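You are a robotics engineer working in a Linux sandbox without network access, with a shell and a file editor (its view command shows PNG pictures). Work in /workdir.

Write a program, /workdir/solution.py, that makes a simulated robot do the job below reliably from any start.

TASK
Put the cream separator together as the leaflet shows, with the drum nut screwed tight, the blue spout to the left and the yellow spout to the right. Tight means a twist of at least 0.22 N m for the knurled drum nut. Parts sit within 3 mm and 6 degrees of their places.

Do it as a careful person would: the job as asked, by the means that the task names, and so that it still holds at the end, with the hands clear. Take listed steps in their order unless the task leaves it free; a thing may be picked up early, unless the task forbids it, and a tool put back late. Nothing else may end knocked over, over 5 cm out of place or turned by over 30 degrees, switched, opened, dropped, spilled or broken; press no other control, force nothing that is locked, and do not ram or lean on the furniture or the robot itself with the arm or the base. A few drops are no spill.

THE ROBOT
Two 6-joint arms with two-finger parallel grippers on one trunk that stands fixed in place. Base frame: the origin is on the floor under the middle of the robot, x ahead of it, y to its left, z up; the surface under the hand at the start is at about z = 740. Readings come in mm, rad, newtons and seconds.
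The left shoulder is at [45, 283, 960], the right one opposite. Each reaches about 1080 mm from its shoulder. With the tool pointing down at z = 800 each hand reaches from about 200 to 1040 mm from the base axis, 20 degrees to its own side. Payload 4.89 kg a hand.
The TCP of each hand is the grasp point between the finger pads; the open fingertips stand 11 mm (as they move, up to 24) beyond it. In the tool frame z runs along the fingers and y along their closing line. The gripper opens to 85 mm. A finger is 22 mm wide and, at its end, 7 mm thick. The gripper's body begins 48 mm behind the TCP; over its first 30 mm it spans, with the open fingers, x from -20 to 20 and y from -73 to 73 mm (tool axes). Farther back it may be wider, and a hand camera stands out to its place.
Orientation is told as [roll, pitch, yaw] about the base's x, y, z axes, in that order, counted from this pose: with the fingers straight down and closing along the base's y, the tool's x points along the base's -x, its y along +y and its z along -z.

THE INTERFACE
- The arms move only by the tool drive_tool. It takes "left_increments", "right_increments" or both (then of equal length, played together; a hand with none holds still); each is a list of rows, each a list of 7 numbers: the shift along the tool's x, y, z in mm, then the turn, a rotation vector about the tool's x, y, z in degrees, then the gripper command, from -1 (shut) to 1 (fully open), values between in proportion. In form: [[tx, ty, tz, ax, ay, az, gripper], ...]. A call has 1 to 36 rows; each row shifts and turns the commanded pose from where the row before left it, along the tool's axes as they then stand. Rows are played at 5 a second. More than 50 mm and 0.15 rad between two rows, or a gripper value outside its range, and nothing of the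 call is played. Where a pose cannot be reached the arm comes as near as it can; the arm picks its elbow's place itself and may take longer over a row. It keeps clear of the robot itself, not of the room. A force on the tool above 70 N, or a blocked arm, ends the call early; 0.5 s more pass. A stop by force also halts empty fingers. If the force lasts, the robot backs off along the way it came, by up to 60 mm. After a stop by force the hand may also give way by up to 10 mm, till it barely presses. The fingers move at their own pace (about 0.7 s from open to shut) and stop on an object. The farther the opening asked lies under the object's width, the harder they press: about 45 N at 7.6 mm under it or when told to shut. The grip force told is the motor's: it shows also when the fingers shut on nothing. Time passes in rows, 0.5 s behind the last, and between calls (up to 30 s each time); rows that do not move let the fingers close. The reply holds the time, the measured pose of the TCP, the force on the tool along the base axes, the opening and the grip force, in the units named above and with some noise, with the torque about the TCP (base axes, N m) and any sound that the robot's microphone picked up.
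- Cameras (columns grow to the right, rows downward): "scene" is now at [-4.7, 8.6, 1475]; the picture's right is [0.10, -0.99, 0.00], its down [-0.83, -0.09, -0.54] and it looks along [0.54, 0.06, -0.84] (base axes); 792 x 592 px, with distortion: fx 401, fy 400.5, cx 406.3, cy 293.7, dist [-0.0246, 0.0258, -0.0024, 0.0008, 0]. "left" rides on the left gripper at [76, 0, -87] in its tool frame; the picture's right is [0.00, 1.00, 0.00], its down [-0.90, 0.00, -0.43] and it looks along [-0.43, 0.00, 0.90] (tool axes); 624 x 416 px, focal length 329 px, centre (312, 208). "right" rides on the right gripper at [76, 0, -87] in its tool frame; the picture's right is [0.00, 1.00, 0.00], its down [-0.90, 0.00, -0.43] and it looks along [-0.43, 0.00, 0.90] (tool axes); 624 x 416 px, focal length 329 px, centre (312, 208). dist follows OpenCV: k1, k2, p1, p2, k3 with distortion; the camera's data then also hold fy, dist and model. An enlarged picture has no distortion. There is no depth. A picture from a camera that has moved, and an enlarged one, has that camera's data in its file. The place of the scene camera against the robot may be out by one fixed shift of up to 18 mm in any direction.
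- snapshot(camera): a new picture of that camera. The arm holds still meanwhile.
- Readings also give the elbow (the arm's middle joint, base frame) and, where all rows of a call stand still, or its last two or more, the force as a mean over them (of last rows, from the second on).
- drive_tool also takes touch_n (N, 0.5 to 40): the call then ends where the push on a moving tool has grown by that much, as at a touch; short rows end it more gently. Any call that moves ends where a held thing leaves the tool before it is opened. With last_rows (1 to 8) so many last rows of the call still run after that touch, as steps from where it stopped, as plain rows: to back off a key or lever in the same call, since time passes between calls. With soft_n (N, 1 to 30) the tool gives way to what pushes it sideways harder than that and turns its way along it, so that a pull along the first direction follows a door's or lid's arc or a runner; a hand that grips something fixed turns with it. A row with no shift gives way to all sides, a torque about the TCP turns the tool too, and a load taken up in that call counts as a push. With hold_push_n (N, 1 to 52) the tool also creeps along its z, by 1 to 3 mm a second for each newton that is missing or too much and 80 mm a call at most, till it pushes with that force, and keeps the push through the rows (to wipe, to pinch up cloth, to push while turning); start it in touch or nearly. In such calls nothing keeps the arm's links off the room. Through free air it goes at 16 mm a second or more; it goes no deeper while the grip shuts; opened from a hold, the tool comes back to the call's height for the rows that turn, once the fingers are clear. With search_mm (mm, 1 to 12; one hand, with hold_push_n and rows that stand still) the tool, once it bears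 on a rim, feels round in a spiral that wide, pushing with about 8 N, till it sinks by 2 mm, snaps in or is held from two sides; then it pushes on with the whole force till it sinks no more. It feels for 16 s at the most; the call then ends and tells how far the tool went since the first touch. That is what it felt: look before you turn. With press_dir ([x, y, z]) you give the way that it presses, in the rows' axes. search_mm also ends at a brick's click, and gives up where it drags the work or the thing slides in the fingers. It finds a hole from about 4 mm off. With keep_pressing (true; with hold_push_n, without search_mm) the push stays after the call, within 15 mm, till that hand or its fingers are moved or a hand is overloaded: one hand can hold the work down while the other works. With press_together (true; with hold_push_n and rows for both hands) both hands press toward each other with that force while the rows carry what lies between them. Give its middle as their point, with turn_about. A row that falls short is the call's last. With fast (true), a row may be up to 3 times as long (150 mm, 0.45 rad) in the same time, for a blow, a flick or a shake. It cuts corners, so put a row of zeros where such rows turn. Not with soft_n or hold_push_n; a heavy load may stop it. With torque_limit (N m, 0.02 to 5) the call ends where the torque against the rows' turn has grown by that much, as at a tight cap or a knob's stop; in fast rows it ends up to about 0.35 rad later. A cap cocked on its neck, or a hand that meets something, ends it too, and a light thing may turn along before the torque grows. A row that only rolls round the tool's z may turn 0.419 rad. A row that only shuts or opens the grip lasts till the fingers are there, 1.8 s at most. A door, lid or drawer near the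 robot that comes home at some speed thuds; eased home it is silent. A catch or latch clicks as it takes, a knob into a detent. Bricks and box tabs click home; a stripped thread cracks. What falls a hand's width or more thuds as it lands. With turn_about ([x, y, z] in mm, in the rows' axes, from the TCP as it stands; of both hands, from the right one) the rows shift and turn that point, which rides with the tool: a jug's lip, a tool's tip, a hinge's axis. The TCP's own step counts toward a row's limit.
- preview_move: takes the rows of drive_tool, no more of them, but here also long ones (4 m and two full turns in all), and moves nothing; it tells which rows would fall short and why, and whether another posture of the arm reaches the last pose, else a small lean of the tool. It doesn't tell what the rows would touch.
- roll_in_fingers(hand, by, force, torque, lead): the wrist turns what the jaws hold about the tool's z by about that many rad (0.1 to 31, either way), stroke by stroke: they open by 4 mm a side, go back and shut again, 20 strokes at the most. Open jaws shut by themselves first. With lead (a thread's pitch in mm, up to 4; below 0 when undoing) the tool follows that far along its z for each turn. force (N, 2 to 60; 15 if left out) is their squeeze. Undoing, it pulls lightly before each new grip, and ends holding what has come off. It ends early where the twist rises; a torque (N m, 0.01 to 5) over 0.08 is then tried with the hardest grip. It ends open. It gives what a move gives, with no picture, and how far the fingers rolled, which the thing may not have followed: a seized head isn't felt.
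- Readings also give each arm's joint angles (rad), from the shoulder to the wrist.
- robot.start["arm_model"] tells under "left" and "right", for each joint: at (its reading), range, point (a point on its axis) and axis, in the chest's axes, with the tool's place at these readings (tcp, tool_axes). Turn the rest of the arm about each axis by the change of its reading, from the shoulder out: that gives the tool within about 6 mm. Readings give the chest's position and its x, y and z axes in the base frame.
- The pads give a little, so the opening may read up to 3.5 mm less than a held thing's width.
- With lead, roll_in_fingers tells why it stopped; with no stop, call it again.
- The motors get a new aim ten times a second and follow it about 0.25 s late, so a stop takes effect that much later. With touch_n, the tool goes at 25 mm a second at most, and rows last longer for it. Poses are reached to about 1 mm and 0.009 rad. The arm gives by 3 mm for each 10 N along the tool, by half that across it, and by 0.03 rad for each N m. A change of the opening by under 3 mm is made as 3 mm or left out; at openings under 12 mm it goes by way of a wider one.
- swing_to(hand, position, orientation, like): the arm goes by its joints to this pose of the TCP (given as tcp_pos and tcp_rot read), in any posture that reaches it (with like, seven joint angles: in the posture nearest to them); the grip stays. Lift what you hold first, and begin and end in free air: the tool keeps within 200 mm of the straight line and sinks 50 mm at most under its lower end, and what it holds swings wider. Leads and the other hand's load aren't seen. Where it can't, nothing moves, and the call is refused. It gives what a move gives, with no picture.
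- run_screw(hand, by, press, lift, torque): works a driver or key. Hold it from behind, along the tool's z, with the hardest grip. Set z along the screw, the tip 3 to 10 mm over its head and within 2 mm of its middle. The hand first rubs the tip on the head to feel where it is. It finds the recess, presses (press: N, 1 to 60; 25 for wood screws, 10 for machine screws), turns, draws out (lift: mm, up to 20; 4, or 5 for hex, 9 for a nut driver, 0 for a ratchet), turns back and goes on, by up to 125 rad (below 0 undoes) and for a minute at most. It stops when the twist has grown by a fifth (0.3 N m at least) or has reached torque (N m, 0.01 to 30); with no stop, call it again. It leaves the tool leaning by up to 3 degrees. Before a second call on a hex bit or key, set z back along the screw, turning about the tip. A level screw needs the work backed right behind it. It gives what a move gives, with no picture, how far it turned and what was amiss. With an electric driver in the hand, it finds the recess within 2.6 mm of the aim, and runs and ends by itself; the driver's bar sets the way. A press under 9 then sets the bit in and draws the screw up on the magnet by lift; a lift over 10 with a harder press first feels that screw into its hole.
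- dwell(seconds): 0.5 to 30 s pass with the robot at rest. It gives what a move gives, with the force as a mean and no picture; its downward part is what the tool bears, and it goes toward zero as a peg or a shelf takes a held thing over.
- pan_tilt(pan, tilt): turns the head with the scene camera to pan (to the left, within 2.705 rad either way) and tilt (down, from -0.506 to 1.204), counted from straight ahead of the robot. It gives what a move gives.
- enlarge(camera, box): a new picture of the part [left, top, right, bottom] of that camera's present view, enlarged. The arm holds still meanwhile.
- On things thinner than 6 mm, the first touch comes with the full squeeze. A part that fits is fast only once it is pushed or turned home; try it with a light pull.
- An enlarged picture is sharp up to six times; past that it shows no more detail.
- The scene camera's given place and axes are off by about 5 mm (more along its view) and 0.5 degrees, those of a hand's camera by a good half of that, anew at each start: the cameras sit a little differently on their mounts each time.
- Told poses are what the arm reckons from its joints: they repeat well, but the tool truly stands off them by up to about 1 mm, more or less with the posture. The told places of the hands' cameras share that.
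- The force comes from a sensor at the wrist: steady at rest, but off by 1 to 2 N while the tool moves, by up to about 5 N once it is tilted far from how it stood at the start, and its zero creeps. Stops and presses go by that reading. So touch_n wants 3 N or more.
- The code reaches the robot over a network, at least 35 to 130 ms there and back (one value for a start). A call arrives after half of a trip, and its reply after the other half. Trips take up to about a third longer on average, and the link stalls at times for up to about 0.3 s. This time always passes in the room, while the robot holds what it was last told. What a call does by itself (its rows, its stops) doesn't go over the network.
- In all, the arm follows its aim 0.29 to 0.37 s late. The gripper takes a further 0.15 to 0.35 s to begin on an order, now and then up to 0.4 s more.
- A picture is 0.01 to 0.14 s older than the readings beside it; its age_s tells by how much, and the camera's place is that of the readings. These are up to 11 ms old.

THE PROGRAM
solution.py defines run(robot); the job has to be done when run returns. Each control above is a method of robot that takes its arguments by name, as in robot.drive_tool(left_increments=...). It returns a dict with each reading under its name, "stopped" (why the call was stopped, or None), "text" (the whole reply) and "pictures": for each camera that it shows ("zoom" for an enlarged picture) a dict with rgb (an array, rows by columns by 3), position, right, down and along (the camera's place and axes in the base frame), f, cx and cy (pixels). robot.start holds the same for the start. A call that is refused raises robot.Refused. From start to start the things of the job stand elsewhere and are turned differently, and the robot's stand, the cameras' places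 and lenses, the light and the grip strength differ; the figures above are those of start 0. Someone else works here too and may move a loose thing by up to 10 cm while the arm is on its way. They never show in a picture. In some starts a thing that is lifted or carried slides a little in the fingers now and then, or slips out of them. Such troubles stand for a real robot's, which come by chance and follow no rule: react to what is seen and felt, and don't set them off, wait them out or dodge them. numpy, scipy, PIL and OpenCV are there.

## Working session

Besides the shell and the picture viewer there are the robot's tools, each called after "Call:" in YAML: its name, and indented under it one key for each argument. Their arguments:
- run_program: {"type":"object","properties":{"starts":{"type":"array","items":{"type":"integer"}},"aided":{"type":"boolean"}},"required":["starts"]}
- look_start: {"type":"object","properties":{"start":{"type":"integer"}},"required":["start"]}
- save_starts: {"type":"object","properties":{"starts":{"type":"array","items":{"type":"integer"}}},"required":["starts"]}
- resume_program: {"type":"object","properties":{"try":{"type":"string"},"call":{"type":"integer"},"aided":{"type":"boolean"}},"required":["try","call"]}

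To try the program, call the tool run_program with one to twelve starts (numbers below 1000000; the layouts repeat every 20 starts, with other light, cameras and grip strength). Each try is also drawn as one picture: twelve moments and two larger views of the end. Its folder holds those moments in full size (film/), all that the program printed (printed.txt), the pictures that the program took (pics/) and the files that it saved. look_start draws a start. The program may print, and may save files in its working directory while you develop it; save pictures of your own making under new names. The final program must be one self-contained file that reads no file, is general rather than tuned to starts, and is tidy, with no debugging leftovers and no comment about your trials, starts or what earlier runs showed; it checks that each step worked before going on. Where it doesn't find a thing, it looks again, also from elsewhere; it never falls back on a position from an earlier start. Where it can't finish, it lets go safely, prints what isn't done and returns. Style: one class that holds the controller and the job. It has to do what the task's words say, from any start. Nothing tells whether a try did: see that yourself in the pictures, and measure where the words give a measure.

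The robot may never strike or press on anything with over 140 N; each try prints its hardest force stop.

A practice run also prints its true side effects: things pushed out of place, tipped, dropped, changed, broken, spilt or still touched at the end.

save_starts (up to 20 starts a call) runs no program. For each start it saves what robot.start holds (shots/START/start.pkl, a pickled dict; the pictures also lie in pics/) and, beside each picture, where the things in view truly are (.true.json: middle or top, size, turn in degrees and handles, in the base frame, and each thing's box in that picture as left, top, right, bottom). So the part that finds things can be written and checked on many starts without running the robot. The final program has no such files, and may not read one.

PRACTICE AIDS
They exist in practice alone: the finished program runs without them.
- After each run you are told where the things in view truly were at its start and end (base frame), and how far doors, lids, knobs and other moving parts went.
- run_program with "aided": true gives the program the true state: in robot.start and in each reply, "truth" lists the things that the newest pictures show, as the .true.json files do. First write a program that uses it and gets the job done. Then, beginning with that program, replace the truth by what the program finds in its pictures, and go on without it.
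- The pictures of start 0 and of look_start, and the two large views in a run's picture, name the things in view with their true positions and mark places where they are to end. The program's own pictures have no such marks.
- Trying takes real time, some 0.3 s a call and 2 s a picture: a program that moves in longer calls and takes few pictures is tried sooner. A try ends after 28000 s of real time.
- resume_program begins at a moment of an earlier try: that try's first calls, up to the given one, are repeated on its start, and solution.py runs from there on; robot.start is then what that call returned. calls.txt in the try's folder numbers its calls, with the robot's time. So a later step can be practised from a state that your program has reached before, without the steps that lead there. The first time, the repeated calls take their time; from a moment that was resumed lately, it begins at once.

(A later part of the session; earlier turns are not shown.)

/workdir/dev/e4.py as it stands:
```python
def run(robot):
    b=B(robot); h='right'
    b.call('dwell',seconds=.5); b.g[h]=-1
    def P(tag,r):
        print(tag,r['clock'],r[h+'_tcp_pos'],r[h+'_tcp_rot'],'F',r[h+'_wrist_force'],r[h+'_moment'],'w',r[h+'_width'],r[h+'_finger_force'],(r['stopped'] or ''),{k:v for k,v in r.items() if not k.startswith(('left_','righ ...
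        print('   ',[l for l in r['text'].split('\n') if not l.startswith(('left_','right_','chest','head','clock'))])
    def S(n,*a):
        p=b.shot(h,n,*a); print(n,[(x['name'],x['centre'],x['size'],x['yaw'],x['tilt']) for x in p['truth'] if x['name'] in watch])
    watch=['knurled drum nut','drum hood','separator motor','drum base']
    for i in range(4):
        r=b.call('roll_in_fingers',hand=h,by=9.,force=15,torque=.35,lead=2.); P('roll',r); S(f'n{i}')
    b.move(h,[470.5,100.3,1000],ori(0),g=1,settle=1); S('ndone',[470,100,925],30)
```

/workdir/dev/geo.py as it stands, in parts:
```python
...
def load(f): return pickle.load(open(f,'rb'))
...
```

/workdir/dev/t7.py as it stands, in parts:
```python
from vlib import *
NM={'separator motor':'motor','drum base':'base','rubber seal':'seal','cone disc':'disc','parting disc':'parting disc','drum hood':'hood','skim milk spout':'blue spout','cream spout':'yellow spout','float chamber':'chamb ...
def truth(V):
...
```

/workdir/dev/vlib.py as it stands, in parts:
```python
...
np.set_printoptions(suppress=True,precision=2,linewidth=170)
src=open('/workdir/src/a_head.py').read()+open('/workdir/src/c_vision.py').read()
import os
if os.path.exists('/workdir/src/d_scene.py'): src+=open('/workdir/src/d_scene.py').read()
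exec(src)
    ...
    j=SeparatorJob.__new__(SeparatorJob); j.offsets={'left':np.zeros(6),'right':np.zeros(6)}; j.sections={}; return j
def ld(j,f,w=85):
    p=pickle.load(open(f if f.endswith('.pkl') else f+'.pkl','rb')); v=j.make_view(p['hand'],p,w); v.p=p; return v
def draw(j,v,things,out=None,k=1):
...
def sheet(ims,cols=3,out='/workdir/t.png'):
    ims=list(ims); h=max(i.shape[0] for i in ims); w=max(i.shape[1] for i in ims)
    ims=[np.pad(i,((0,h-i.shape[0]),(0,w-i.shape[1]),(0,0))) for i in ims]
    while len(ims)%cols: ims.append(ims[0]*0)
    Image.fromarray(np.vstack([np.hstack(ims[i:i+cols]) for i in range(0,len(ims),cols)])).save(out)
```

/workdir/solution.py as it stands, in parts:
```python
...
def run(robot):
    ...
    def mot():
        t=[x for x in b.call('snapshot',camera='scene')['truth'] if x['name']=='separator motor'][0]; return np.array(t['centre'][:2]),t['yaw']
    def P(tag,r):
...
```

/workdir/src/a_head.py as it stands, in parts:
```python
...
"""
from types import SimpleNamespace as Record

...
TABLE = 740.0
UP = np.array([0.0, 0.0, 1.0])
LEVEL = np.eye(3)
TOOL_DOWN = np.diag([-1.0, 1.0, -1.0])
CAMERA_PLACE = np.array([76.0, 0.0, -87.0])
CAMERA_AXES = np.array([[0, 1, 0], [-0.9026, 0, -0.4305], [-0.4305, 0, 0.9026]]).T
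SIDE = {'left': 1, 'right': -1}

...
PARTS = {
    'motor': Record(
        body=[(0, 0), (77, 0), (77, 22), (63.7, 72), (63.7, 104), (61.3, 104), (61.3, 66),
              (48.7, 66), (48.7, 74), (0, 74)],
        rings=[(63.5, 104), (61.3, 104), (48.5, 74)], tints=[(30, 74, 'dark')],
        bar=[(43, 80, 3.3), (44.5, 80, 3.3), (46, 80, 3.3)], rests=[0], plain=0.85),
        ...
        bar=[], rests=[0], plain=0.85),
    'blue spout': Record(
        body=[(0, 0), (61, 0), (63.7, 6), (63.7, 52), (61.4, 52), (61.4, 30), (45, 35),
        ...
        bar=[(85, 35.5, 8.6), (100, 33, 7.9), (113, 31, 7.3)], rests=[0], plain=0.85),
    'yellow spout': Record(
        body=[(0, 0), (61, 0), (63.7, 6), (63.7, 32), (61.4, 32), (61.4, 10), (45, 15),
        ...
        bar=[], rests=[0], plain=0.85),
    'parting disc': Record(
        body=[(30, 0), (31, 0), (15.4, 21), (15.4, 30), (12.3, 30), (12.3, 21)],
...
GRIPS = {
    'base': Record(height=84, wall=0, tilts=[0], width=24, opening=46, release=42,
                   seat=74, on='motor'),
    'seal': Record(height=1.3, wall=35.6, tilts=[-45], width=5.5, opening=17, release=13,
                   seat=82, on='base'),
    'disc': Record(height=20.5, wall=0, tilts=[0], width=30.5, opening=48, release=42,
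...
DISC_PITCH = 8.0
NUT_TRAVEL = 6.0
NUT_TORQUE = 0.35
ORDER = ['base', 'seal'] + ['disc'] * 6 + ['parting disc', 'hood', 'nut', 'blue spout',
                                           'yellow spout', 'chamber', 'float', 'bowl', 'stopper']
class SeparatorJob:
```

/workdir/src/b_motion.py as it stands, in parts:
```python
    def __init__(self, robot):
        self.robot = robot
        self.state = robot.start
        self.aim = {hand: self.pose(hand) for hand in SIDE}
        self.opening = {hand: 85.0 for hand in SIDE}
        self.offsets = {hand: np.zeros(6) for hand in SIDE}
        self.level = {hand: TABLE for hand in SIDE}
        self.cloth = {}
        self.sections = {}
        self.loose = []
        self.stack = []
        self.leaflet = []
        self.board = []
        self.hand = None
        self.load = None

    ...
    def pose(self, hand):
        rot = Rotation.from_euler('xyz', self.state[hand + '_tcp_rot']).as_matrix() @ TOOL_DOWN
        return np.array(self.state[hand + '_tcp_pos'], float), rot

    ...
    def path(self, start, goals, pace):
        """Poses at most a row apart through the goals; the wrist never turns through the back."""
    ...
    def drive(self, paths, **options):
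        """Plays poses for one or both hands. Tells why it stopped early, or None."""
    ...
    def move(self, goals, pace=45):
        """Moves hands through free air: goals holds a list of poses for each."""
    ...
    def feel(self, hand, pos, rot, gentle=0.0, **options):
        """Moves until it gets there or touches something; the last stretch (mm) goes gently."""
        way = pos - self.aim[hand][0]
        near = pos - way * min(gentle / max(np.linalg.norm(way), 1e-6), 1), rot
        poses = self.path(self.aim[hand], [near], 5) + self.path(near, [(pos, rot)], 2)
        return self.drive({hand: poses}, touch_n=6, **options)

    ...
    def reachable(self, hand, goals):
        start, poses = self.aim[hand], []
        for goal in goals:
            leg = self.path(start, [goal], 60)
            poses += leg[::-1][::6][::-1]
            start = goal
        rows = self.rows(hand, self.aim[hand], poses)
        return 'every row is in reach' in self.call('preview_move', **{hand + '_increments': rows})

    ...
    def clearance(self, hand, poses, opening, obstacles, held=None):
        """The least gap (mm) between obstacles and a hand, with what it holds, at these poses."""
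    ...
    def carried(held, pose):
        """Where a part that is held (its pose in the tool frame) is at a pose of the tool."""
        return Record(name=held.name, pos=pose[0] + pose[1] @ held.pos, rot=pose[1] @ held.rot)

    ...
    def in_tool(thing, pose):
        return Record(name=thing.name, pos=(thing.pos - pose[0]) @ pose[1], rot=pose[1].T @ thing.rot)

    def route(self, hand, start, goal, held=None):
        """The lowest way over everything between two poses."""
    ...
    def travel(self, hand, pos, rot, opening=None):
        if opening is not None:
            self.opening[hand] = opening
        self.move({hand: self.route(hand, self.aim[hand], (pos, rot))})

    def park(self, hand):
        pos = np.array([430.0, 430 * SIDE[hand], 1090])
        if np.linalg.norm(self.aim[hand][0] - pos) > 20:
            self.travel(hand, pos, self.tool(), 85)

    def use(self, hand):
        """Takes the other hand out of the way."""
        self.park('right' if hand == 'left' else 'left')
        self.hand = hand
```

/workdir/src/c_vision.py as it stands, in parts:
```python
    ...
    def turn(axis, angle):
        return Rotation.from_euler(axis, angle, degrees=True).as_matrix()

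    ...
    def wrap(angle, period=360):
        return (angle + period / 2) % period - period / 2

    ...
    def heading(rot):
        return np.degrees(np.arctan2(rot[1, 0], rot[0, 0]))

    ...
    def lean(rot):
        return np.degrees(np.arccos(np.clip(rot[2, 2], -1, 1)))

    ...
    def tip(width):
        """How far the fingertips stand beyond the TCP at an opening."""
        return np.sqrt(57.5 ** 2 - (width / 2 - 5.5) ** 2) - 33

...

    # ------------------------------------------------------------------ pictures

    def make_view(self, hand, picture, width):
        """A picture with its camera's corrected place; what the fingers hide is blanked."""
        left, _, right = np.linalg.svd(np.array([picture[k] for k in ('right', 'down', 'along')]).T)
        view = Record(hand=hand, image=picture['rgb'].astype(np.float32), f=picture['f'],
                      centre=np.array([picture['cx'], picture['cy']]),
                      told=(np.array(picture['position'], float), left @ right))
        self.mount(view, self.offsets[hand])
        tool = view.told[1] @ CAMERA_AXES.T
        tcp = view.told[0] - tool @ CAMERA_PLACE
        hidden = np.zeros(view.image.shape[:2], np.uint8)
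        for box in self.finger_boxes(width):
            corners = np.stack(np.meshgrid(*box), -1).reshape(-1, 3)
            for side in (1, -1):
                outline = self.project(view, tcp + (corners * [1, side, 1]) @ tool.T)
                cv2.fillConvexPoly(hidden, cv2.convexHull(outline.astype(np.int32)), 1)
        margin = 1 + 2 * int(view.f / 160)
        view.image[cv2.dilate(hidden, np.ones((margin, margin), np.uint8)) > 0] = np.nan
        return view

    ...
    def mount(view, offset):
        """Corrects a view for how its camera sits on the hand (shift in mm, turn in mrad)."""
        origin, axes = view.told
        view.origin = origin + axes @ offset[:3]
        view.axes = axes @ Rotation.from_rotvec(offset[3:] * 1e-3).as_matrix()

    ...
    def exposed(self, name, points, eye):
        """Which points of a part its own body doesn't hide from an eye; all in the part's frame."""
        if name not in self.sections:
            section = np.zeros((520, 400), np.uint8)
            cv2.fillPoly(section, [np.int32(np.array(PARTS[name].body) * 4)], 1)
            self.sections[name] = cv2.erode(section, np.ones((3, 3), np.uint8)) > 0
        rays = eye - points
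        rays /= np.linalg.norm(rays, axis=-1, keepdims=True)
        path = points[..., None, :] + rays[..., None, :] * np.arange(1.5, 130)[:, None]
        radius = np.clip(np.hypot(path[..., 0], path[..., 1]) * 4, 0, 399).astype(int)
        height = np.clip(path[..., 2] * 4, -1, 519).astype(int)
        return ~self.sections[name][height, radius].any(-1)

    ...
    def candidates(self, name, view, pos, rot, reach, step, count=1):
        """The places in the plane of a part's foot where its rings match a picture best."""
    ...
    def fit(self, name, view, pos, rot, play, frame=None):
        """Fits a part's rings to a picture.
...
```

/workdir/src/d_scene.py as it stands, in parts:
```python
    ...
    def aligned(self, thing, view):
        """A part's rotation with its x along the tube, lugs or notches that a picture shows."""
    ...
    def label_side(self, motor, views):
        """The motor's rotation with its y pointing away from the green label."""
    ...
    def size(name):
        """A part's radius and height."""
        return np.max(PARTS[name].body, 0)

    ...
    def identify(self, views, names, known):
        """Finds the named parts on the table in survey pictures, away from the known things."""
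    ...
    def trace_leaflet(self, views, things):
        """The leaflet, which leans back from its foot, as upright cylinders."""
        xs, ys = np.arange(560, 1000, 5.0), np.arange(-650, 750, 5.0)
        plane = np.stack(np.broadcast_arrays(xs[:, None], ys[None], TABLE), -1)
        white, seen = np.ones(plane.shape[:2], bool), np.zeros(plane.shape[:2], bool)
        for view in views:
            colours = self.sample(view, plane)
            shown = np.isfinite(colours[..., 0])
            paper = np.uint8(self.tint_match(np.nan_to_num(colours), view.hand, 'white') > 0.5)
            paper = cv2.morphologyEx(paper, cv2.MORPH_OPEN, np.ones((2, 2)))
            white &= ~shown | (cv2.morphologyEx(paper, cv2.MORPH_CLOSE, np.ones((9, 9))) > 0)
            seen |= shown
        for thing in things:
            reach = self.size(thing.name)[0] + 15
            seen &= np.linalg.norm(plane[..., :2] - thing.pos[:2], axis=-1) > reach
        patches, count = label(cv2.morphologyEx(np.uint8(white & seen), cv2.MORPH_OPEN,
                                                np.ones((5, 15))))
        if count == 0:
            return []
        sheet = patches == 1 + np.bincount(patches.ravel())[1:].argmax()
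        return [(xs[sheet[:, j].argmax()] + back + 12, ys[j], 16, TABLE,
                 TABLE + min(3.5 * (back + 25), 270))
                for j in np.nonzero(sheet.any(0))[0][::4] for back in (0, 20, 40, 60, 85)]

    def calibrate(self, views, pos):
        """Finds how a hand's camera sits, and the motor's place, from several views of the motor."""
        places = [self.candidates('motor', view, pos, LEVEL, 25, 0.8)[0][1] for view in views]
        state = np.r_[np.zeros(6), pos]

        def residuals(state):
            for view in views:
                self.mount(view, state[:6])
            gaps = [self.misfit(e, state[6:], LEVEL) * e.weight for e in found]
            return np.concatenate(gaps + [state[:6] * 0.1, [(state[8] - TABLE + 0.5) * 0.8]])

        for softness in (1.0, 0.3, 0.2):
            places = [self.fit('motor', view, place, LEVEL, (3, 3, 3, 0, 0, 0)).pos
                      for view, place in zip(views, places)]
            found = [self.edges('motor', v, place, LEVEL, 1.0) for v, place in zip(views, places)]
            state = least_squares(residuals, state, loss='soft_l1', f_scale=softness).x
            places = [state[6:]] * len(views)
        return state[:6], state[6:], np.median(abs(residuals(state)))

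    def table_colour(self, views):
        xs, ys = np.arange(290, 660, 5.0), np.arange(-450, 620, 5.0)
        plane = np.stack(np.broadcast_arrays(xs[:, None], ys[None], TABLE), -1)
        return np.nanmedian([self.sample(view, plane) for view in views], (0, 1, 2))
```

```bash
cd /workdir
python3 - <<'E'
import re
p='/workdir/src/c_vision.py'; s=open(p).read()
old=s[s.index('    def make_view'):s.index('        hidden = np.zeros')]
new='''    def make_view(self, hand, picture, tcp, width):
        """A picture with its camera's corrected place; what the fingers hide is blanked."""
        left, _, right = np.linalg.svd(np.array([picture[k] for k in ('right', 'down', 'along')]).T)
        tool = left @ right @ CAMERA_AXES.T
        view = Record(hand=hand, image=picture['rgb'].astype(np.float32), f=picture['f'],
                      centre=np.array([picture['cx'], picture['cy']]), tool=(tcp, tool))
        self.mount(view, self.offsets[hand])
'''
s=s.replace(old,new)
s=s.replace('''        origin, axes = view.told
        view.origin = origin + axes @ offset[:3]
        view.axes = axes @ Rotation''','''        tcp, tool = view.tool
        view.origin = tcp + tool @ (CAMERA_PLACE + offset[:3])
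        view.axes = tool @ CAMERA_AXES @ Rotation''')
open(p,'w').write(s)
p='/workdir/src/a_head.py'; s=open(p).read()
s=s.replace("CAMERA_PLACE = np.array([76.0, 0.0, -87.0])","CAMERA_PLACE = np.array([76.0, 0.0, -86.5])")
s=s.replace("SIDE = {'left': 1, 'right': -1}","PICTURE = np.array([624, 416])\nSIDE = {'left': 1, 'right': -1}")
s=s.replace("from types import","from itertools import product\nfrom types import")
s=s.replace("    'dark':","    'paper': ((0.5, 0.1, 0.08), (0.2, 0.13, 0.17)),\n    'dark':")
open(p,'w').write(s)
p='/workdir/src/b_motion.py'; s=open(p).read()
s=s.replace('''        self.aim = {hand: self.pose(hand) for hand in SIDE}
''','''        self.shift = {hand: np.zeros(3) for hand in SIDE}
        self.aim = {hand: self.pose(hand) for hand in SIDE}
''').replace('''        self.level = {hand: TABLE for hand in SIDE}
''','')
s=s.replace("return np.array(self.state[hand + '_tcp_pos'], float), rot","return self.state[hand + '_tcp_pos'] + self.shift[hand], rot")
open(p,'w').write(s)
p='/workdir/src/d_scene.py'; s=open(p).read()
s=s.replace("view.hand, 'white') > 0.5)","view.hand, 'paper') > 0.5)")
old=s[s.index('        return [(xs[sheet[:, j]'):s.index('    def calibrate')]
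new='''        columns = np.nonzero(sheet.any(0))[0]
        front = np.percentile(xs[sheet[:, columns].argmax(0)], 20)
        return [(front + back + 12, y, 16, TABLE, TABLE + min(3.5 * (back + 25), 270))
                for y in ys[columns][::4] for back in (0, 20, 40, 60, 85)]

'''
s=s.replace(old,new)
open(p,'w').write(s)
p='/workdir/dev/vlib.py'; s=open(p).read()
s=s.replace("def ld(j,f,w=85):","def ld(j,f,w=None):").replace("v=j.make_view(p['hand'],p,w); v.p=p; return v","""p.setdefault('rgb',None)
    if p['rgb'] is None: p['rgb']=np.array(Image.open(f.replace('.pkl','')+'.png').convert('RGB'))
    if 'offsets' in p and getattr(j,'own',True): j.offsets[p['hand']]=p['offsets']
    if p.get('cloth'): j.cloth=p['cloth']
    v=j.make_view(p['hand'],p,p['tcp'][0],p.get('width',85) if w is None else w); v.p=p; return v""")
open(p,'w').write(s)
E
cat > src/e_job.py <<'E'

    # ------------------------------------------------------------------ looking

    def look(self, hand, target=None, radius=0.0):
        """A hand's view, enlarged round a point if one is given."""
        pos, rot = self.pose(hand)
        if target is None:
            picture = self.call('snapshot', camera=hand)['pictures'][hand]
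        else:
            local = ((target - pos) @ rot - CAMERA_PLACE) @ CAMERA_AXES
            scale = self.robot.start['pictures'][hand]['f'] / local[2]
            half = int(np.clip(radius * scale / 2, 18, PICTURE[1] / 4)) * np.array([3, 2])
            middle = np.clip(np.round(PICTURE / 2 + local[:2] * scale), half, PICTURE - half)
            box = np.r_[middle - half, middle + half].astype(int).tolist()
            picture = self.call('enlarge', camera=hand, box=box)['pictures']['zoom']
        return self.make_view(hand, picture, pos, self.state[hand + '_width'])

    def look_at(self, hand, thing, margin):
        radius, height = self.size(thing.name)
        if 'spout' in thing.name:
            radius = PARTS[thing.name].bar[-1][0]
        return self.look(hand, thing.pos + thing.rot[:, 2] * height / 2,
                         max(radius, 0.4 * height) * 1.1 + margin)

    def vantage(self, target, distance, yaw=0.0, tilt=0.0, aside=0.0):
        """The pose of a tool whose camera looks at a point."""
        rot = self.tool(yaw, tilt)
        return target - rot @ (CAMERA_PLACE + CAMERA_AXES @ [aside, 0, distance]), rot

    def top(self):
        """The height of the separator as far as it is built."""
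        return max((t.pos[2] + self.size(t.name)[1] for t in self.stack), default=TABLE)

    def survey(self, shift):
        """Views of the whole table, taken by both hands from above."""
        height = max(1070, self.top() + 60)
        self.opening = {hand: 85.0 for hand in SIDE}
        self.move({hand: [(np.r_[pos[:2], height], rot)] for hand, (pos, rot) in self.aim.items()})
        views = []
        for x, y in ((430, 210), (690, 210), (690, -50), (430, -50)):
            self.move({hand: [(np.array([x - abs(shift) / 2, y + shift + 270 * side, height]),
                               self.tool(0, -20))] for hand, side in SIDE.items()})
            views += [self.look(hand) for hand in SIDE]
        return views

    def find_motor(self):
        """Finds the motor and calibrates both hands on it. Gives the survey's views."""
        for shift in (0, 70, -70):
            views = self.survey(shift)
            self.cloth = {hand: self.table_colour([v for v in views if v.hand == hand])
                          for hand in SIDE}
            self.stack = self.identify(views, ['motor'], [])
            if self.stack:
                break
        else:
            raise RuntimeError('the motor was not found')
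        motor, places, close = self.stack[0], {}, []
        rim = motor.pos + self.size('motor')[1] * UP
        for hand in SIDE:
            self.use(hand)
            for distance, yaw, tilt, aside in ((200, -80, 5, 0), (200, 0, 15, 45),
                                               (260, 0, -25, -60), (200, 80, 5, 0)):
                self.travel(hand, *self.vantage(rim, distance, yaw, tilt, aside))
                close.append(self.look(hand, rim, 85))
            self.offsets[hand], places[hand], misfit = self.calibrate(close[-4:], motor.pos)
            if misfit > 0.4:
                raise RuntimeError(f'the {hand} camera could not be calibrated')
        motor.pos = np.r_[np.mean(list(places.values()), 0)[:2], TABLE]
        for hand in SIDE:
            self.shift[hand] = motor.pos - places[hand]
            self.aim[hand] = self.aim[hand][0] + self.shift[hand], self.aim[hand][1]
        for view in views + close:
            view.tool = view.tool[0] + self.shift[view.hand], view.tool[1]
            self.mount(view, self.offsets[view.hand])
        turned = [rot for rot in (self.aligned(motor, view) for view in close) if rot is not None]
        if not turned:
            raise RuntimeError("the motor's lugs were not found")
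        motor.rot = turned[-1]
        motor.rot = self.label_side(motor, views + close)
        return views

    def take_stock(self, views=None):
        """Finds all parts that are still to be fitted, looking again for any that it misses."""
        missing = ORDER[len(self.stack) - 1:]
        self.loose = []
        for shift in (0, 70, -70):
            views = views or self.survey(shift)
            for thing in self.identify(views, missing, self.stack + self.loose):
                self.loose.append(thing)
                missing.remove(thing.name)
            self.leaflet = self.trace_leaflet(views, self.stack + self.loose) or self.leaflet
            if not missing:
                break
            views = None
        self.board = self.board or [(*thing.pos[:2], 55, TABLE, TABLE + 16) for thing in self.loose
                                    if thing.name in ('seal', 'stopper')]

    def locate(self, hand, thing):
        """The pose of a part on the table from a close picture, or None if it isn't there."""
        view = self.look_at(hand, thing, 15)
        fits = []
        for rest in PARTS[thing.name].rests:
            pos = np.r_[thing.pos[:2], TABLE + rest]
            pos = self.candidates(thing.name, view, pos, LEVEL, 16, 0.5)[0][1]
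            fits.append(self.fit(thing.name, view, pos, thing.rot, (2, 2, 0.5, 0, 0, 0)))
        seen = max(fits, key=lambda fit: fit.match)
        if seen.match < 0.45 * PARTS[thing.name].plain:
            return None
        if PARTS[thing.name].bar:
            rot = self.aligned(seen, view)
            if rot is not None and (thing.name == 'base' or self.between(rot, thing.rot) < 8):
                seen.rot = rot
        return seen

    def between(self, rot, other, period=360):
        return abs(self.wrap(self.heading(rot) - self.heading(other), period))

    def search(self, hand, thing):
        """Looks for a part that is not where it was: first nearby, then all over the table."""
        self.loose.remove(thing)
        height = max(1040, self.top() + 60)
        self.travel(hand, np.array([max(thing.pos[0], 380), thing.pos[1], height]),
                    self.tool(0, -15), 85)
        found = self.identify([self.look(hand)], [thing.name], self.stack + self.loose)
        if found and np.linalg.norm(found[0].pos - thing.pos) < 150:
            self.loose += found
        else:
            self.take_stock()

    # ------------------------------------------------------------------ planning

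    def seats(self, name):
        """The poses in which a part may end up in the separator."""
        motor, grip = self.stack[0], GRIPS[name]
        support = next(thing for thing in self.stack if thing.name == grip.on)
        pos = np.r_[support.pos[:2], TABLE + grip.seat]
        if name == 'disc':
            pos[2] += DISC_PITCH * sum(thing.name == name for thing in self.stack)
        facing = self.heading(motor.rot)
        headings = {'base': [facing, facing + 180], 'blue spout': [facing / 2 + 135],
                    'yellow spout': [facing / 2 - 45]}.get(name, range(0, 360, 15))
        return [Record(name=name, pos=pos, rot=self.turn('z', heading)) for heading in headings]

    @staticmethod
    def holding_at(held, thing):
        """The tool's pose that brings a held part to a pose."""
        rot = thing.rot @ held.rot.T
        return thing.pos - rot @ held.pos, rot

    def grasp(self, thing, way):
        """The tool's pose on a part; the lowest corner of the pads is at the grip's height."""
        grip, rot = GRIPS[thing.name], self.tool(way.yaw, way.tilt)
        corner = -11 * np.sign(way.tilt) * rot[:, 0]
        pos = (thing.pos + grip.height * thing.rot[:, 2] + way.side * grip.wall * rot[:, 1]
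               - self.tip(grip.width) * rot[:, 2])
        return pos + (corner if grip.wall else corner * UP), rot

    def approach(self, thing, way):
        """The poses from the close look down to the grasp."""
        pos, rot = self.grasp(thing, way)
        over = pos + (self.size(thing.name)[1] - GRIPS[thing.name].height + 9) * UP
        hover = over + way.out + 12 * UP - 65 * rot[:, 2]
        return [(hover, rot), (over + way.out, rot), (over, rot), (pos, rot)]

    @staticmethod
    def escape(grasp, way, rise):
        pos, rot = grasp
        return [(pos + 8 * UP, rot), (pos + 8 * UP + way.out, rot), (pos + rise * UP + way.out, rot)]

    def ways(self, thing):
        """All ways to take a part, the plainest first."""
        grip = GRIPS[thing.name]
        away = np.r_[(thing.pos - self.stack[0].pos)[:2], 0]
        away /= max(np.linalg.norm(away), 1)
        ways = [Record(yaw=yaw, tilt=tilt, side=side, out=away * out, gaps={},
                       cost=abs(yaw) / 60 + abs(tilt) / 6 + out / 15)
                for yaw, tilt, side, out in product(range(-135, 136, 15), grip.tilts,
                                                    (1, -1) if grip.wall else (0,), (0, 25, 55))]
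        if 'spout' in thing.name:
            ways = [way for way in ways
                    if abs(self.wrap(way.yaw + 90 * way.side - self.heading(thing.rot))) > 28]
        return sorted(ways, key=lambda way: way.cost)

    def releases(self, hand, held, yaw):
        """The tool's poses that seat a held part with room for the hand, the handiest first."""
        poses = [self.holding_at(held, seat) for seat in self.seats(held.name)]
        obstacles = self.obstacles(stack=False)
        for pose in sorted(poses, key=lambda pose: abs(self.yaw(pose[1]) - yaw / 2)):
            if abs(self.yaw(pose[1])) < 140 and self.clearance(hand, [pose], 50, obstacles) > 10:
                yield pose

    def room(self, hand, thing, way):
        """The least gap to other things while a part is taken in this way."""
        poses, obstacles = self.approach(thing, way), self.obstacles(but=thing)
        wrist = poses[-1][0] - 242 * poses[-1][1][:, 2]
        if np.hypot(wrist[0] - 60, wrist[1] - 420 * SIDE[hand]) < 270:
            return -1
        held = self.in_tool(thing, poses[-1])
        down = self.path(poses[0], poses, 25)
        up = self.path(poses[-1], self.escape(poses[-1], way, 150), 25)
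        return min(self.clearance(hand, down, GRIPS[thing.name].opening, obstacles),
                   self.clearance(hand, up, GRIPS[thing.name].width, obstacles, held) + 5)

    def plan(self, thing):
        """Chooses a hand and a way to take a part so that it can be seated, and frees that hand."""
        divide = 40 - 90 * SIDE.get(self.hand, 0)
        hands = sorted(SIDE, key=lambda hand: SIDE[hand] * (divide - thing.pos[1]))
        ways = self.ways(thing)
        for margin, hand, way in product((14, 7, 1), hands, ways):
            if hand not in way.gaps:
                way.gaps[hand] = self.room(hand, thing, way)
            if way.gaps[hand] < margin:
                continue
            way.gaps[hand] = -1
            poses = self.approach(thing, way)
            release = next(self.releases(hand, self.in_tool(thing, poses[-1]), way.yaw), None)
            if release is None:
                continue
            self.use(hand)
            high = [(pos + 130 * UP, rot) for pos, rot in (poses[-1], release)]
            if self.reachable(hand, self.route(hand, self.aim[hand], poses[0]) + poses[1:] + high
                              + [release]):
                return hand, way
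        raise RuntimeError(f'there is no room to take the {thing.name}')

    # ------------------------------------------------------------------ handling

    def take(self, name):
        """Grips a part and lifts it clear. Gives the hand and the part's pose in it."""
        for _ in range(5):
            things = [thing for thing in self.loose if thing.name == name]
            if not things:
                raise RuntimeError(f'the {name} was not found')
            thing = max(things, key=lambda thing: np.linalg.norm(thing.pos - self.stack[0].pos))
            hand, way = self.plan(thing)
            grip = GRIPS[name]
            self.travel(hand, *self.approach(thing, way)[0], grip.opening)
            seen = self.locate(hand, thing)
            if seen is None:
                self.search(hand, thing)
                continue
            changed = (np.linalg.norm(seen.pos - thing.pos) > 7
                       or self.between(seen.rot, thing.rot) > 25 and name != 'base')
            thing.pos, thing.rot = seen.pos, seen.rot
            if changed:
                continue
            poses = self.approach(thing, way)
            self.move({hand: poses[1:3]}, 30)
            touched = self.feel(hand, *poses[-1], gentle=6)
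            if not touched or self.pose(hand)[0][2] < poses[-1][0][2] + 2.5:
                if touched:
                    self.move({hand: [(self.aim[hand][0] + 0.7 * UP, poses[-1][1])]})
                if -4.5 < self.grip(hand, 0) - grip.width < 3:
                    self.loose.remove(thing)
                    self.load = self.in_tool(thing, self.pose(hand))
                    self.load.pos[1] = poses[-1][1][:, 1] @ (thing.pos - poses[-1][0])
                    self.move({hand: self.escape(self.aim[hand], way, 25)}, 15)
                    return hand
                self.grip(hand, grip.opening)
            self.move({hand: poses[2::-1]}, 30)
        raise RuntimeError(f'the {name} could not be gripped')

    def gauge(self, hand):
        """Corrects the pose of the held part in the fingers from a picture."""
        name = self.load.name
        view = self.look_at(hand, self.carried(self.load, self.pose(hand)), 8)
        thing = self.carried(self.load, view.tool)
        tips = self.carried(Record(name=name, pos=self.tip(GRIPS[name].width) * UP, rot=LEVEL),
                            view.tool)
        play = (1.5, 1, 1.5, 2.5, 2.5, 2) if GRIPS[name].wall else (1.5, 0.4, 1.5, 0.5, 2, 0)
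        seen = self.fit(name, view, thing.pos, thing.rot, play, (tips.pos, tips.rot))
        if seen.match > 0.4 * PARTS[name].plain:
            self.load = self.in_tool(seen, view.tool)
        return seen

    def lower(self, hand):
        """Carries the held part over the separator and feels it down onto its seat."""
        name = self.load.name
        seat = self.seats(name)[0]
        rise = self.top() + 16 - seat.pos[2]
        pos, rot = next(self.releases(hand, self.load, self.yaw(self.aim[hand][1])))
        self.move({hand: self.route(hand, self.aim[hand], (pos + rise * UP, rot), self.load)}, 35)
        for _ in range(3):
            self.gauge(hand)
            pos, rot = min((self.holding_at(self.load, seat) for seat in self.seats(name)),
                           key=lambda pose: abs(self.yaw(pose[1]) - self.yaw(rot)))
            self.move({hand: [(pos + (rise - 8) * UP, rot)]})
            lowest = self.stack[1].pos[2] + 73.5 if 'disc' in name else 0
            self.feel(hand, np.r_[pos[:2], max(pos[2] - 4, lowest)], rot, gentle=12, soft_n=2.5)
            if self.pose(hand)[0][2] < max(pos[2], lowest) + (7 if name == 'seal' else 3):
                return
            self.move({hand: [(pos + rise * UP, rot)]}, 15)
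        raise RuntimeError(f'the {name} does not go onto its seat')

    def let_go(self, hand):
        """Opens the fingers and draws them straight up."""
        name, self.load = self.load.name, None
        self.grip(hand, GRIPS[name].release)
        pos, rot = self.aim[hand]
        height = max(self.top(), self.seats(name)[0].pos[2] + self.size(name)[1]) + 40
        self.move({hand: [(pos + 10 * UP, rot)]}, 5)
        self.move({hand: [(np.r_[pos[:2], max(height, pos[2] + 20)], rot)]}, 25)

    def inspect(self, hand, seat):
        """The pose of a part in the separator, from a picture taken above it."""
        radius, height = self.size(seat.name)
        above = max(self.top(), seat.pos[2] + height) + 40 + 1.1 * radius
        yaw = 0 if 'spout' in seat.name else np.clip(self.yaw(self.aim[hand][1]), -60, 60)
        self.opening[hand] = 85
        self.move({hand: [(np.r_[seat.pos[:2], above], self.tool(yaw))]})
        view = self.look_at(hand, seat, 10)
        seen = self.fit(seat.name, view, seat.pos, seat.rot, (1.5, 1.5, 1.5, 1, 1, 0))
        if PARTS[seat.name].bar:
            rot = self.aligned(seen, view)
            seen.rot = seen.rot if rot is None else rot
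        return seen

    def tighten(self, hand):
        """Screws the nut down until it resists with the torque asked."""
        for _ in range(4):
            reply = self.call('roll_in_fingers', hand=hand, by=9.0, force=15, torque=NUT_TORQUE,
                              lead=2.0)
            self.aim[hand] = self.pose(hand)
            if reply['stopped']:
                break
        if 'torque asked' not in (reply['stopped'] or ''):
            raise RuntimeError('the nut does not get tight')

    def face_motor(self):
        """Turns the motor's label to the front, pushing its lugs round with open fingers."""
        hand, motor = self.hand, self.stack[0]
        for _ in range(4):
            facing = self.heading(motor.rot)
            angle = self.wrap(-90 - facing)
            if abs(angle) < 3.5:
                return
            sense = np.sign(angle)
            sweep = angle + 17 * sense
            first = self.wrap(facing + 90 - 35 * sense + sweep / 2, 180) - sweep / 2
            pos = motor.pos + (GRIPS['base'].seat + 0.7 + self.tip(73)) * UP
            self.travel(hand, pos + 50 * UP, self.tool(first), 73)
            self.feel(hand, pos, self.tool(first), gentle=8)
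            if self.pose(hand)[0][2] < pos[2] + 3:
                pos = np.r_[pos[:2], self.aim[hand][0][2]]
                yaws = np.r_[np.linspace(first, first + sweep, int(abs(sweep) / 5) + 2),
                             first + sweep - 5 * sense * np.arange(4)]
                self.drive({hand: [(pos, self.tool(yaw)) for yaw in yaws]})
                facing += angle
            self.move({hand: [(pos + 50 * UP, self.aim[hand][1])]}, 20)
            rim = motor.pos + self.size('motor')[1] * UP
            self.travel(hand, *self.vantage(rim, 200, self.yaw(self.aim[hand][1]) / 2), 85)
            view = self.look(hand, rim, 90)
            place = self.candidates('motor', view, motor.pos, LEVEL, 30, 0.8)[0][1]
            motor.pos = self.fit('motor', view, place, LEVEL, (2, 2, 0, 0, 0, 0)).pos
            rot = self.aligned(motor, view)
            if rot is None:
                raise RuntimeError("the motor's lugs were not found")
            motor.rot = self.turn('z', facing + self.wrap(self.heading(rot) - facing, 180))
        raise RuntimeError('the motor could not be turned to the front')

    def install(self, name):
        hand = self.take(name)
        self.lower(hand)
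        seat = self.seats(name)[0]
        if name == 'nut':
            self.tighten(hand)
            seat.pos[2] -= NUT_TRAVEL
        self.let_go(hand)
        seen = self.inspect(hand, seat)
        seen.pos[2] = seat.pos[2]
        self.stack.append(seen)

    def assemble(self):
        try:
            self.take_stock(self.find_motor())
            self.face_motor()
            for name in ORDER:
                self.install(name)
            print('The separator is assembled.')
        except (RuntimeError, self.robot.Refused) as error:
            print(f'Stopped: {error}. Not fitted: {", ".join(ORDER[max(len(self.stack) - 1, 0):])}.')
        for hand in SIDE:
            self.park(hand)


def run(robot):
    SeparatorJob(robot).assemble()
E
cat > dev/trace.py <<'E'


# ---- development tracing (not part of the final program)
import pickle as _pk, time as _tm, traceback as _tb
from PIL import Image as _Im
np.set_printoptions(suppress=True, precision=1, linewidth=200)
_NM={'separator motor':'motor','drum base':'base','rubber seal':'seal','cone disc':'disc','parting disc':'parting disc','drum hood':'hood','skim milk spout':'blue spout','cream spout':'yellow spout','float chamber':'chamber','float':'float','milk bowl':'bowl','milk stopper':'stopper','knurled drum nut':'nut'}
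def _f(x):
    if isinstance(x,Record) and hasattr(x,'pos'):
        s=f"<{x.name} {np.round(x.pos,1)} h{SeparatorJob.heading(x.rot):.1f} l{SeparatorJob.lean(x.rot):.1f}"
        return s+(f" m{x.match:.2f}>" if hasattr(x,'match') else '>')
    if isinstance(x,Record) and hasattr(x,'yaw'): return f"<way yaw{x.yaw} t{x.tilt} s{x.side} out{np.linalg.norm(x.out):.0f}>"
    if isinstance(x,Record): return '<view>'
    if isinstance(x,(list,tuple)): return '['+', '.join(map(_f,x))+']' if not(len(x) and isinstance(x[0],Record) and hasattr(x[0],'image')) else '<views>'
    if isinstance(x,np.ndarray) and x.shape==(3,3): return f'R(yaw{SeparatorJob.yaw(x):.0f})'
    if isinstance(x,np.ndarray): return str(np.round(x,1))
    if isinstance(x,float): return f'{x:.2f}'
    return str(x)[:70]
class Traced(SeparatorJob):
    n=0; pics=0; ctx=[]; truth=None; last_pic=None
    def say(self,*a): print(f"[{self.state['clock']:.0f}s c{self.n}]",*a)
    def call(self,control,**k):
        r=super().call(control,**k); self.n+=1
        if r.get('truth') is not None: self.truth=r['truth']
        if control!='preview_move':
            heard=[l for l in r['text'].split('\n') if l.startswith('heard')]
            if heard: self.say('   ',heard)
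            if r.get('stopped') and 'as was asked' not in r['stopped']: self.say('   STOP',r['stopped'][:150])
        if control=='roll_in_fingers': self.say('   roll',r.get('fingers rolled'),r.get('strokes'),self.pose(k['hand'])[0])
        return r
    def make_view(self,hand,picture,tcp,width):
        self.pics+=1; tag=f"v{self.pics:03d}_{self.ctx[-1] if self.ctx else ''}".replace(' ','-'); self.last_pic=tag
        p={k:v for k,v in picture.items() if k!='rgb'}
        p.update(hand=hand,tcp=(tcp,self.pose(hand)[1]),width=width,truth=self.truth,offsets=self.offsets[hand],cloth=self.cloth,load=self.load and vars(self.load),stack=[vars(t) for t in self.stack],loose=[vars(t) for t in self.loose])
        _pk.dump(p,open(tag+'.pkl','wb')); _Im.fromarray(picture['rgb']).save(tag+'.png')
        return super().make_view(hand,picture,tcp,width)
    def true(self,thing):
        c=[t for t in self.truth or [] if _NM.get(t['name'])==thing.name]
        if not c: return ''
        mid=thing.pos+thing.rot@[29*('spout' in thing.name),0,self.size(thing.name)[1]/2]
        t=min(c,key=lambda t:np.linalg.norm(np.array(t['centre'])-mid))
        return f"| true-est {np.round(np.array(t['centre'])-mid,1)} yaw{t['yaw']} tilt{t['tilt']}"
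    def save_state(self):
        d={k:v for k,v in vars(self).items() if k not in('robot','state','sections','truth')}
        def plain(v):
            if isinstance(v,Record): return {'__rec':{k:plain(x) for k,x in vars(v).items()}}
            if isinstance(v,list): return [plain(x) for x in v]
            return v
        _pk.dump({k:plain(v) for k,v in d.items()},open(f'state_c{self.n:04d}.pkl','wb'))
def _wrap(name):
    def method(self,*a,**k):
        what=next((x.name if isinstance(x,Record) else x for x in a if isinstance(x,Record) and hasattr(x,'name') or isinstance(x,str) and x in PARTS),self.load.name if self.load else '')
        if name=='install': self.say('=====',what); self.save_state()
        self.ctx.append(name+'_'+what); t=_tm.process_time(); before=self.load
        try: r=getattr(SeparatorJob,name)(self,*a,**k)
        except Exception as e:
            self.say(name,'RAISED',repr(e)[:200]); raise
        finally: self.ctx.pop()
        extra=''
        if name in('locate','gauge','inspect'): extra=(self.true(r) if isinstance(r,Record) else '')+' '+self.last_pic
        if name=='gauge' and self.load: extra+=f' d_in_tool {np.round(self.load.pos-before.pos,1)} {np.round(np.degrees(Rotation.from_matrix(self.load.rot@before.rot.T).as_rotvec()),1)}'
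        if name=='feel': h=a[0]; a=(); extra=f"goal-err {self.pose(h)[0]-k.pop('_g',0)} F{self.state[h+'_wrist_force']} w{self.state[h+'_width']}"; r=r and 'touch'
        if name=='take_stock': extra=_f(self.loose)+f' leaflet {np.array(self.leaflet)[[0,-5],:2].tolist() if self.leaflet else None}'; a=()
        if name in('find_motor','face_motor'): extra=_f(self.stack[0])+self.true(self.stack[0])+str(self.shift)+str(self.offsets)
        if name not in('install','take','survey'): self.say(' ',name,_f(list(a)) if a else '','->',_f(r),extra,f'cpu{_tm.process_time()-t:.1f}' if _tm.process_time()-t>2 else '')
        return r
    setattr(Traced,name,method)
for _n in 'install take plan locate search gauge inspect feel grip find_motor take_stock face_motor survey calibrate put_back recover'.split():
    if hasattr(SeparatorJob,_n): _wrap(_n)
_feel=Traced.feel
def _feel2(self,hand,pos,rot,*a,**k):
    self.ctx.append('feel')
    try: r=SeparatorJob.feel(self,hand,pos,rot,*a,**k)
    finally: self.ctx.pop()
    self.say('  feel','touch' if r else 'free',f"at {self.pose(hand)[0]} vs goal {self.pose(hand)[0]-pos} F{self.state[hand+'_wrist_force']} w{self.state[hand+'_width']}")
    return r
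Traced.feel=_feel2
def run(robot):
    job=Traced(robot)
    try:
        if RESUME:
            def rec(v):
                if isinstance(v,dict) and '__rec' in v: return Record(**{k:rec(x) for k,x in v['__rec'].items()})
                if isinstance(v,list): return [rec(x) for x in v]
                return v
            import base64
            vars(job).update({k:rec(v) for k,v in _pk.loads(base64.b64decode(RESUME)).items()})
            robot.start.setdefault('pictures',{})
            for h in SIDE: robot.start['pictures'].setdefault(h,{'f':328.6})
            job.take_stock=lambda views=None: Traced.take_stock(job) if views is None else None
            job.find_motor=lambda: 1
            job.face_motor=lambda: None
        job.assemble()
    except Exception: _tb.print_exc(file=__import__('sys').stdout)
    job.say('end')
E
cat > dev/build.sh <<'E'
#!/bin/bash
# build.sh final | dev [state.pkl]
cd /workdir
cat src/a_head.py src/b_motion.py <(echo) src/c_vision.py src/d_scene.py src/e_job.py > solution.py
if [ "$1" = dev ]; then
  cat dev/trace.py >> solution.py
  if [ -n "$2" ]; then echo "RESUME='$(base64 -w0 $2)'" >> solution.py; else echo "RESUME=None" >> solution.py; fi
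fi
python3 -m py_compile solution.py && wc -l solution.py
E
chmod +x dev/build.sh; sed -i 's/for name in ORDER:\n//' src/e_job.py
python3 - <<'E'
p='/workdir/src/e_job.py'; s=open(p).read()
s=s.replace("""            for name in ORDER:
                self.install(name)""","""            while len(self.stack) <= len(ORDER):
                self.install(ORDER[len(self.stack) - 1])""")
open(p,'w').write(s)
E
dev/build.sh dev; head -c 300 src/d_scene.py; tail -c 200 src/c_vision.py; cd dev; python3 t9.py 107 108 2>&1 | cut -c1-250
```

```text
1159 solution.py

    def tint_match(self, colours, hand, colour):
        """0 to 1: how much pixels look like a named colour."""
        ratio = np.log((colours + 5) / (self.cloth[hand] + 5))
        look = np.stack([ratio.mean(-1), ratio[..., 0] - ratio[..., 1],
                         ratio[..., 2] - ratio[...,ot, 1.2)
        hits = found.weight @ (abs(self.misfit(found, pos, rot)) < 0.2 + 0.4 / found.scale)
        return Record(name=name, pos=pos, rot=rot, match=hits / max(found.shown, found.total / 4))
107 {'left': array([118.42, 121.04, 100.25], dtype=float32), 'right': array([101.22, 105.43,  88.52], dtype=float32)} [454.12  73.55 740.  ] [('motor', array([455.,  76.]), -100.0)] 1.0756111145019531
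left [-0.32  1.35  4.45  1.52 -1.31 -3.76] [454.72  77.06 740.  ] 0.09
  lugs [79.9, 79.7, 79.6, 79.9, 79.9, 79.8, 79.9]
right [ 0.87  3.24  1.89 -4.28 -4.39  6.88] [454.46  76.59 740.06] 0.1
  lugs [79.7, 79.5, 79.5, 79.6, 79.6, 79.7, 79.7]
label -100.33215887648191
13.595177412033081
('bowl', 1.25, 1.3) ('blue spout', 1.33, 1.4, 93, 92.0) ('yellow spout', 1.34, 1.0, -89, -89.0) ('chamber', 1.31, 0.5) ('base', 1.17, 0.9) ('hood', 1.3, 1.6) ('seal', 1.3, 1.3) ('float', 1.21, 1.8) ('parting disc', 0.95, 2.5) ('disc', 1.33, 0.3) ('di
[[ 692.  692.  692.  692.  692.  692.  692.  692.  692.  692.  692.  692.  692.  692.  692.  692.  692.  692.  692.  692.  692.  692.  692.]
 [-485. -465. -445. -425. -405. -385. -365. -345. -325. -305. -285. -265. -245. -225. -205. -185. -165. -145. -125. -105.  -85.  -65.  -45.]]
108 {'left': array([133.7 , 148.13, 131.73], dtype=float32), 'right': array([146.  , 155.78, 134.59], dtype=float32)} [508.61  -9.34 740.  ] [('motor', array([509.,  -9.]), 88.0)] 1.0141716003417969
left [-3.2   0.24  5.54 -6.4  -2.46  1.38] [509.53  -8.31 739.73] 0.11
  lugs [88.2, 88.0, 88.0, 88.1, 88.1, 88.0, 88.1]
right [-2.78 -1.09  2.45  1.66  0.72  1.8 ] [509.32  -9.08 739.06] 0.11
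  lugs [88.1, 88.1, 88.0, 88.1, 88.1, 88.0, 88.1]
label 88.12737342682493
13.631526470184326
('bowl', 1.2, 1.1) ('blue spout', 1.34, 1.6, -67, -67.0) ('yellow spout', 1.09, 0.4, -104, -104.0) ('chamber', 1.26, 2.7) ('base', 1.2, 0.4) ('hood', 1.32, 2.3) ('seal', 1.31, 0.7) ('float', 1.29, 1.6) ('parting disc', 1.27, 2.1) ('disc', 1.33, 1.2) 
[[ 747.  747.  747.  747.  747.  747.  747.  747.  747.  747.  747.  747.  747.  747.  747.]
 [-495. -475. -455. -435. -415. -395. -375. -355. -335. -315. -295. -275. -255. -235. -215.]]
```

Call:
run_program:
  starts: [0]
  aided: true

```text
start 0: the program ran to its end; ended at 137 s after 79 calls; force stops 0; side effects: sep disc is still touched; picture: runs/014_start0/film.png
truly, at the start (base frame, mm): separator motor middle [470.0, 100.0, 792.0], turned -90.0 degrees; drum base middle [295.0, -92.0, 799.0], turned -84.0 degrees; rubber seal middle [273.0, 176.0, 759.0], turned -95.0 degrees; cone disc middle [456.0, -133.0, 753.0], turned -81.0 degrees; cone disc middle [608.0, -107.0, 753.0], turned 73.0 degrees; cone disc middle [472.0, -225.0, 753.0], turned -77.0 degrees; cone disc middle [559.0, -359.0, 753.0], turned -50.0 degrees; cone disc middle [611.0, 94.0, 753.0], turned 35.0 degrees; cone disc middle [612.0, -256.0, 753.0], turned 150.0 degrees; parting disc middle [516.0, -473.0, 755.0], turned -49.0 degrees; drum hood middle [443.0, -322.0, 786.0], turned -89.0 degrees; skim milk spout middle [310.0, 429.0, 777.0], turned 93.0 degrees; cream spout middle [299.0, -271.0, 763.0], turned -87.0 degrees; float chamber middle [584.0, 266.0, 771.0], turned -5.0 degrees; float middle [427.0, 423.0, 752.0], turned -173.0 degrees; milk bowl middle [596.0, 506.0, 781.0], turned 113.0 degrees
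truly, at the end (base frame, mm): separator motor middle [470.0, 100.0, 792.0], turned -90.0 degrees; drum base middle [470.0, 100.0, 873.0], turned -90.0 degrees; rubber seal middle [472.0, 100.0, 826.0], turned -118.0 degrees; cone disc middle [456.0, -133.0, 753.0], turned -81.0 degrees; cone disc middle [608.0, -107.0, 753.0], turned 73.0 degrees; cone disc middle [472.0, -225.0, 753.0], turned -77.0 degrees; cone disc middle [560.0, -359.0, 754.0], turned -50.0 degrees; cone disc middle [611.0, 94.0, 753.0], turned 35.0 degrees; cone disc middle [612.0, -256.0, 753.0], turned 150.0 degrees; parting disc middle [516.0, -473.0, 755.0], turned -49.0 degrees; drum hood middle [443.0, -322.0, 786.0], turned -89.0 degrees; skim milk spout middle [310.0, 429.0, 777.0], turned 93.0 degrees; cream spout middle [299.0, -271.0, 763.0], turned -87.0 degrees; float chamber middle [584.0, 266.0, 771.0], turned -5.0 degrees; float middle [427.0, 423.0, 752.0], turned -173.0 degrees; milk bowl middle [596.0, 506.0, 781.0], turned 113.0 degrees
.8
[96s c54]   grip [left, 0] -> 0.00  
[98s c55]   grip [left, 17] -> 16.80  
[100s c57]   plan [<seal [273.3 176.6 756.2] h0.0 l0.0 m1.28>] -> [left, <way yaw30 t-45 s-1 out0>]  
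[101s c59]   locate [left, <seal [273.3 176.6 756.2] h0.0 l0.0 m1.28>] -> <seal [274.8 173.7 755.5] h0.0 l0.0 m0.60> | true-est [-1.8 -0.7  0.5] yaw-96.0 tilt0 v021_locate_seal 
[105s c61]   feel free at [301.3 147.3 782. ] vs goal [ 0.5 -0.3  0.1] F[0.6, 2.1, -2.4] w16.8
[106s c62]   grip [left, 0] -> 5.50  
[111s c65]   gauge [left] -> <seal [471.9 101.7 947.6] h-16.0 l1.2 m0.29> | true-est [0.1 0.2 1.4] yaw-117.0 tilt0 v022_gauge_seal d_in_tool [0. 0. 0.] [0. 0. 0.] 
[119s c67]   feel touch at [488.6  67.7 849. ] vs goal [-0.7 -1.1  4.4] F[0.9, 1.1, -1.8] w5.5
[121s c68]   grip [left, 13] -> 12.80  
[126s c72]   inspect [left, <seal [470.8 100.6 822. ] h0.0 l0.0>] -> <seal [471.8 100.7 823.5] h0.0 l0.3 m0.47> | true-est [ 0.2 -0.7 -0.5] yaw-118.0 tilt2 v023_inspect_seal 
[126s c72] ===== disc
[129s c74]   plan [<disc [ 560.2 -359.8  740. ] h0.0 l0.0 m1.29>] -> [right, <way yaw0 t0 s0 out0>]  
[131s c76]   locate [right, <disc [ 560.2 -359.8  740. ] h0.0 l0.0 m1.29>] -> <disc [ 560.3 -359.1  739.7] h0.0 l0.0 m0.80> | true-est [-1.3  0.1 -0.2] yaw-50.0 tilt0 v024_locate_disc 
[135s c78]   feel free at [ 560.9 -359.3  784. ] vs goal [ 0.6 -0.2  0.1] F[-0.7, 0.4, 0.0] w48.0
[137s c79]   grip [right, 0] -> 30.50  
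[137s c79] take RAISED ValueError('The truth value of an array with more than one element is ambiguous. Use a.any() or a.all()')
[137s c79] install RAISED ValueError('The truth value of an array with more than one element is ambiguous. Use a.any() or a.all()')
Traceback (most recent call last):
  File "solution.py", line 1156, in run
    job.assemble()
    ~~~~~~~~~~~~^^
  File "solution.py", line 1054, in assemble
    self.install(ORDER[len(self.stack) - 1])
    ~~~~~~~~~~~~^^^^^^^^^^^^^^^^^^^^^^^^^^^^
  File "solution.py", line 1118, in method
    try: r=getattr(SeparatorJob,name)(self,*a,**k)
           ~~~~~~~~~~~~~~~~~~~~~~~~~~^^^^^^^^^^^^^
  File "solution.py", line 1038, in install
    hand = self.take(name)
  File "solution.py", line 1118, in method
    try: r=getattr(SeparatorJob,name)(self,*a,**k)
           ~~~~~~~~~~~~~~~~~~~~~~~~~~^^^^^^^^^^^^^
  File "solution.py", line 930, in take
    self.loose.remove(thing)
    ~~~~~~~~~~~~~~~~~^^^^^^^
ValueError: The truth value of an array with more than one element is ambiguous. Use a.any() or a.all()
[137s c79] end
```

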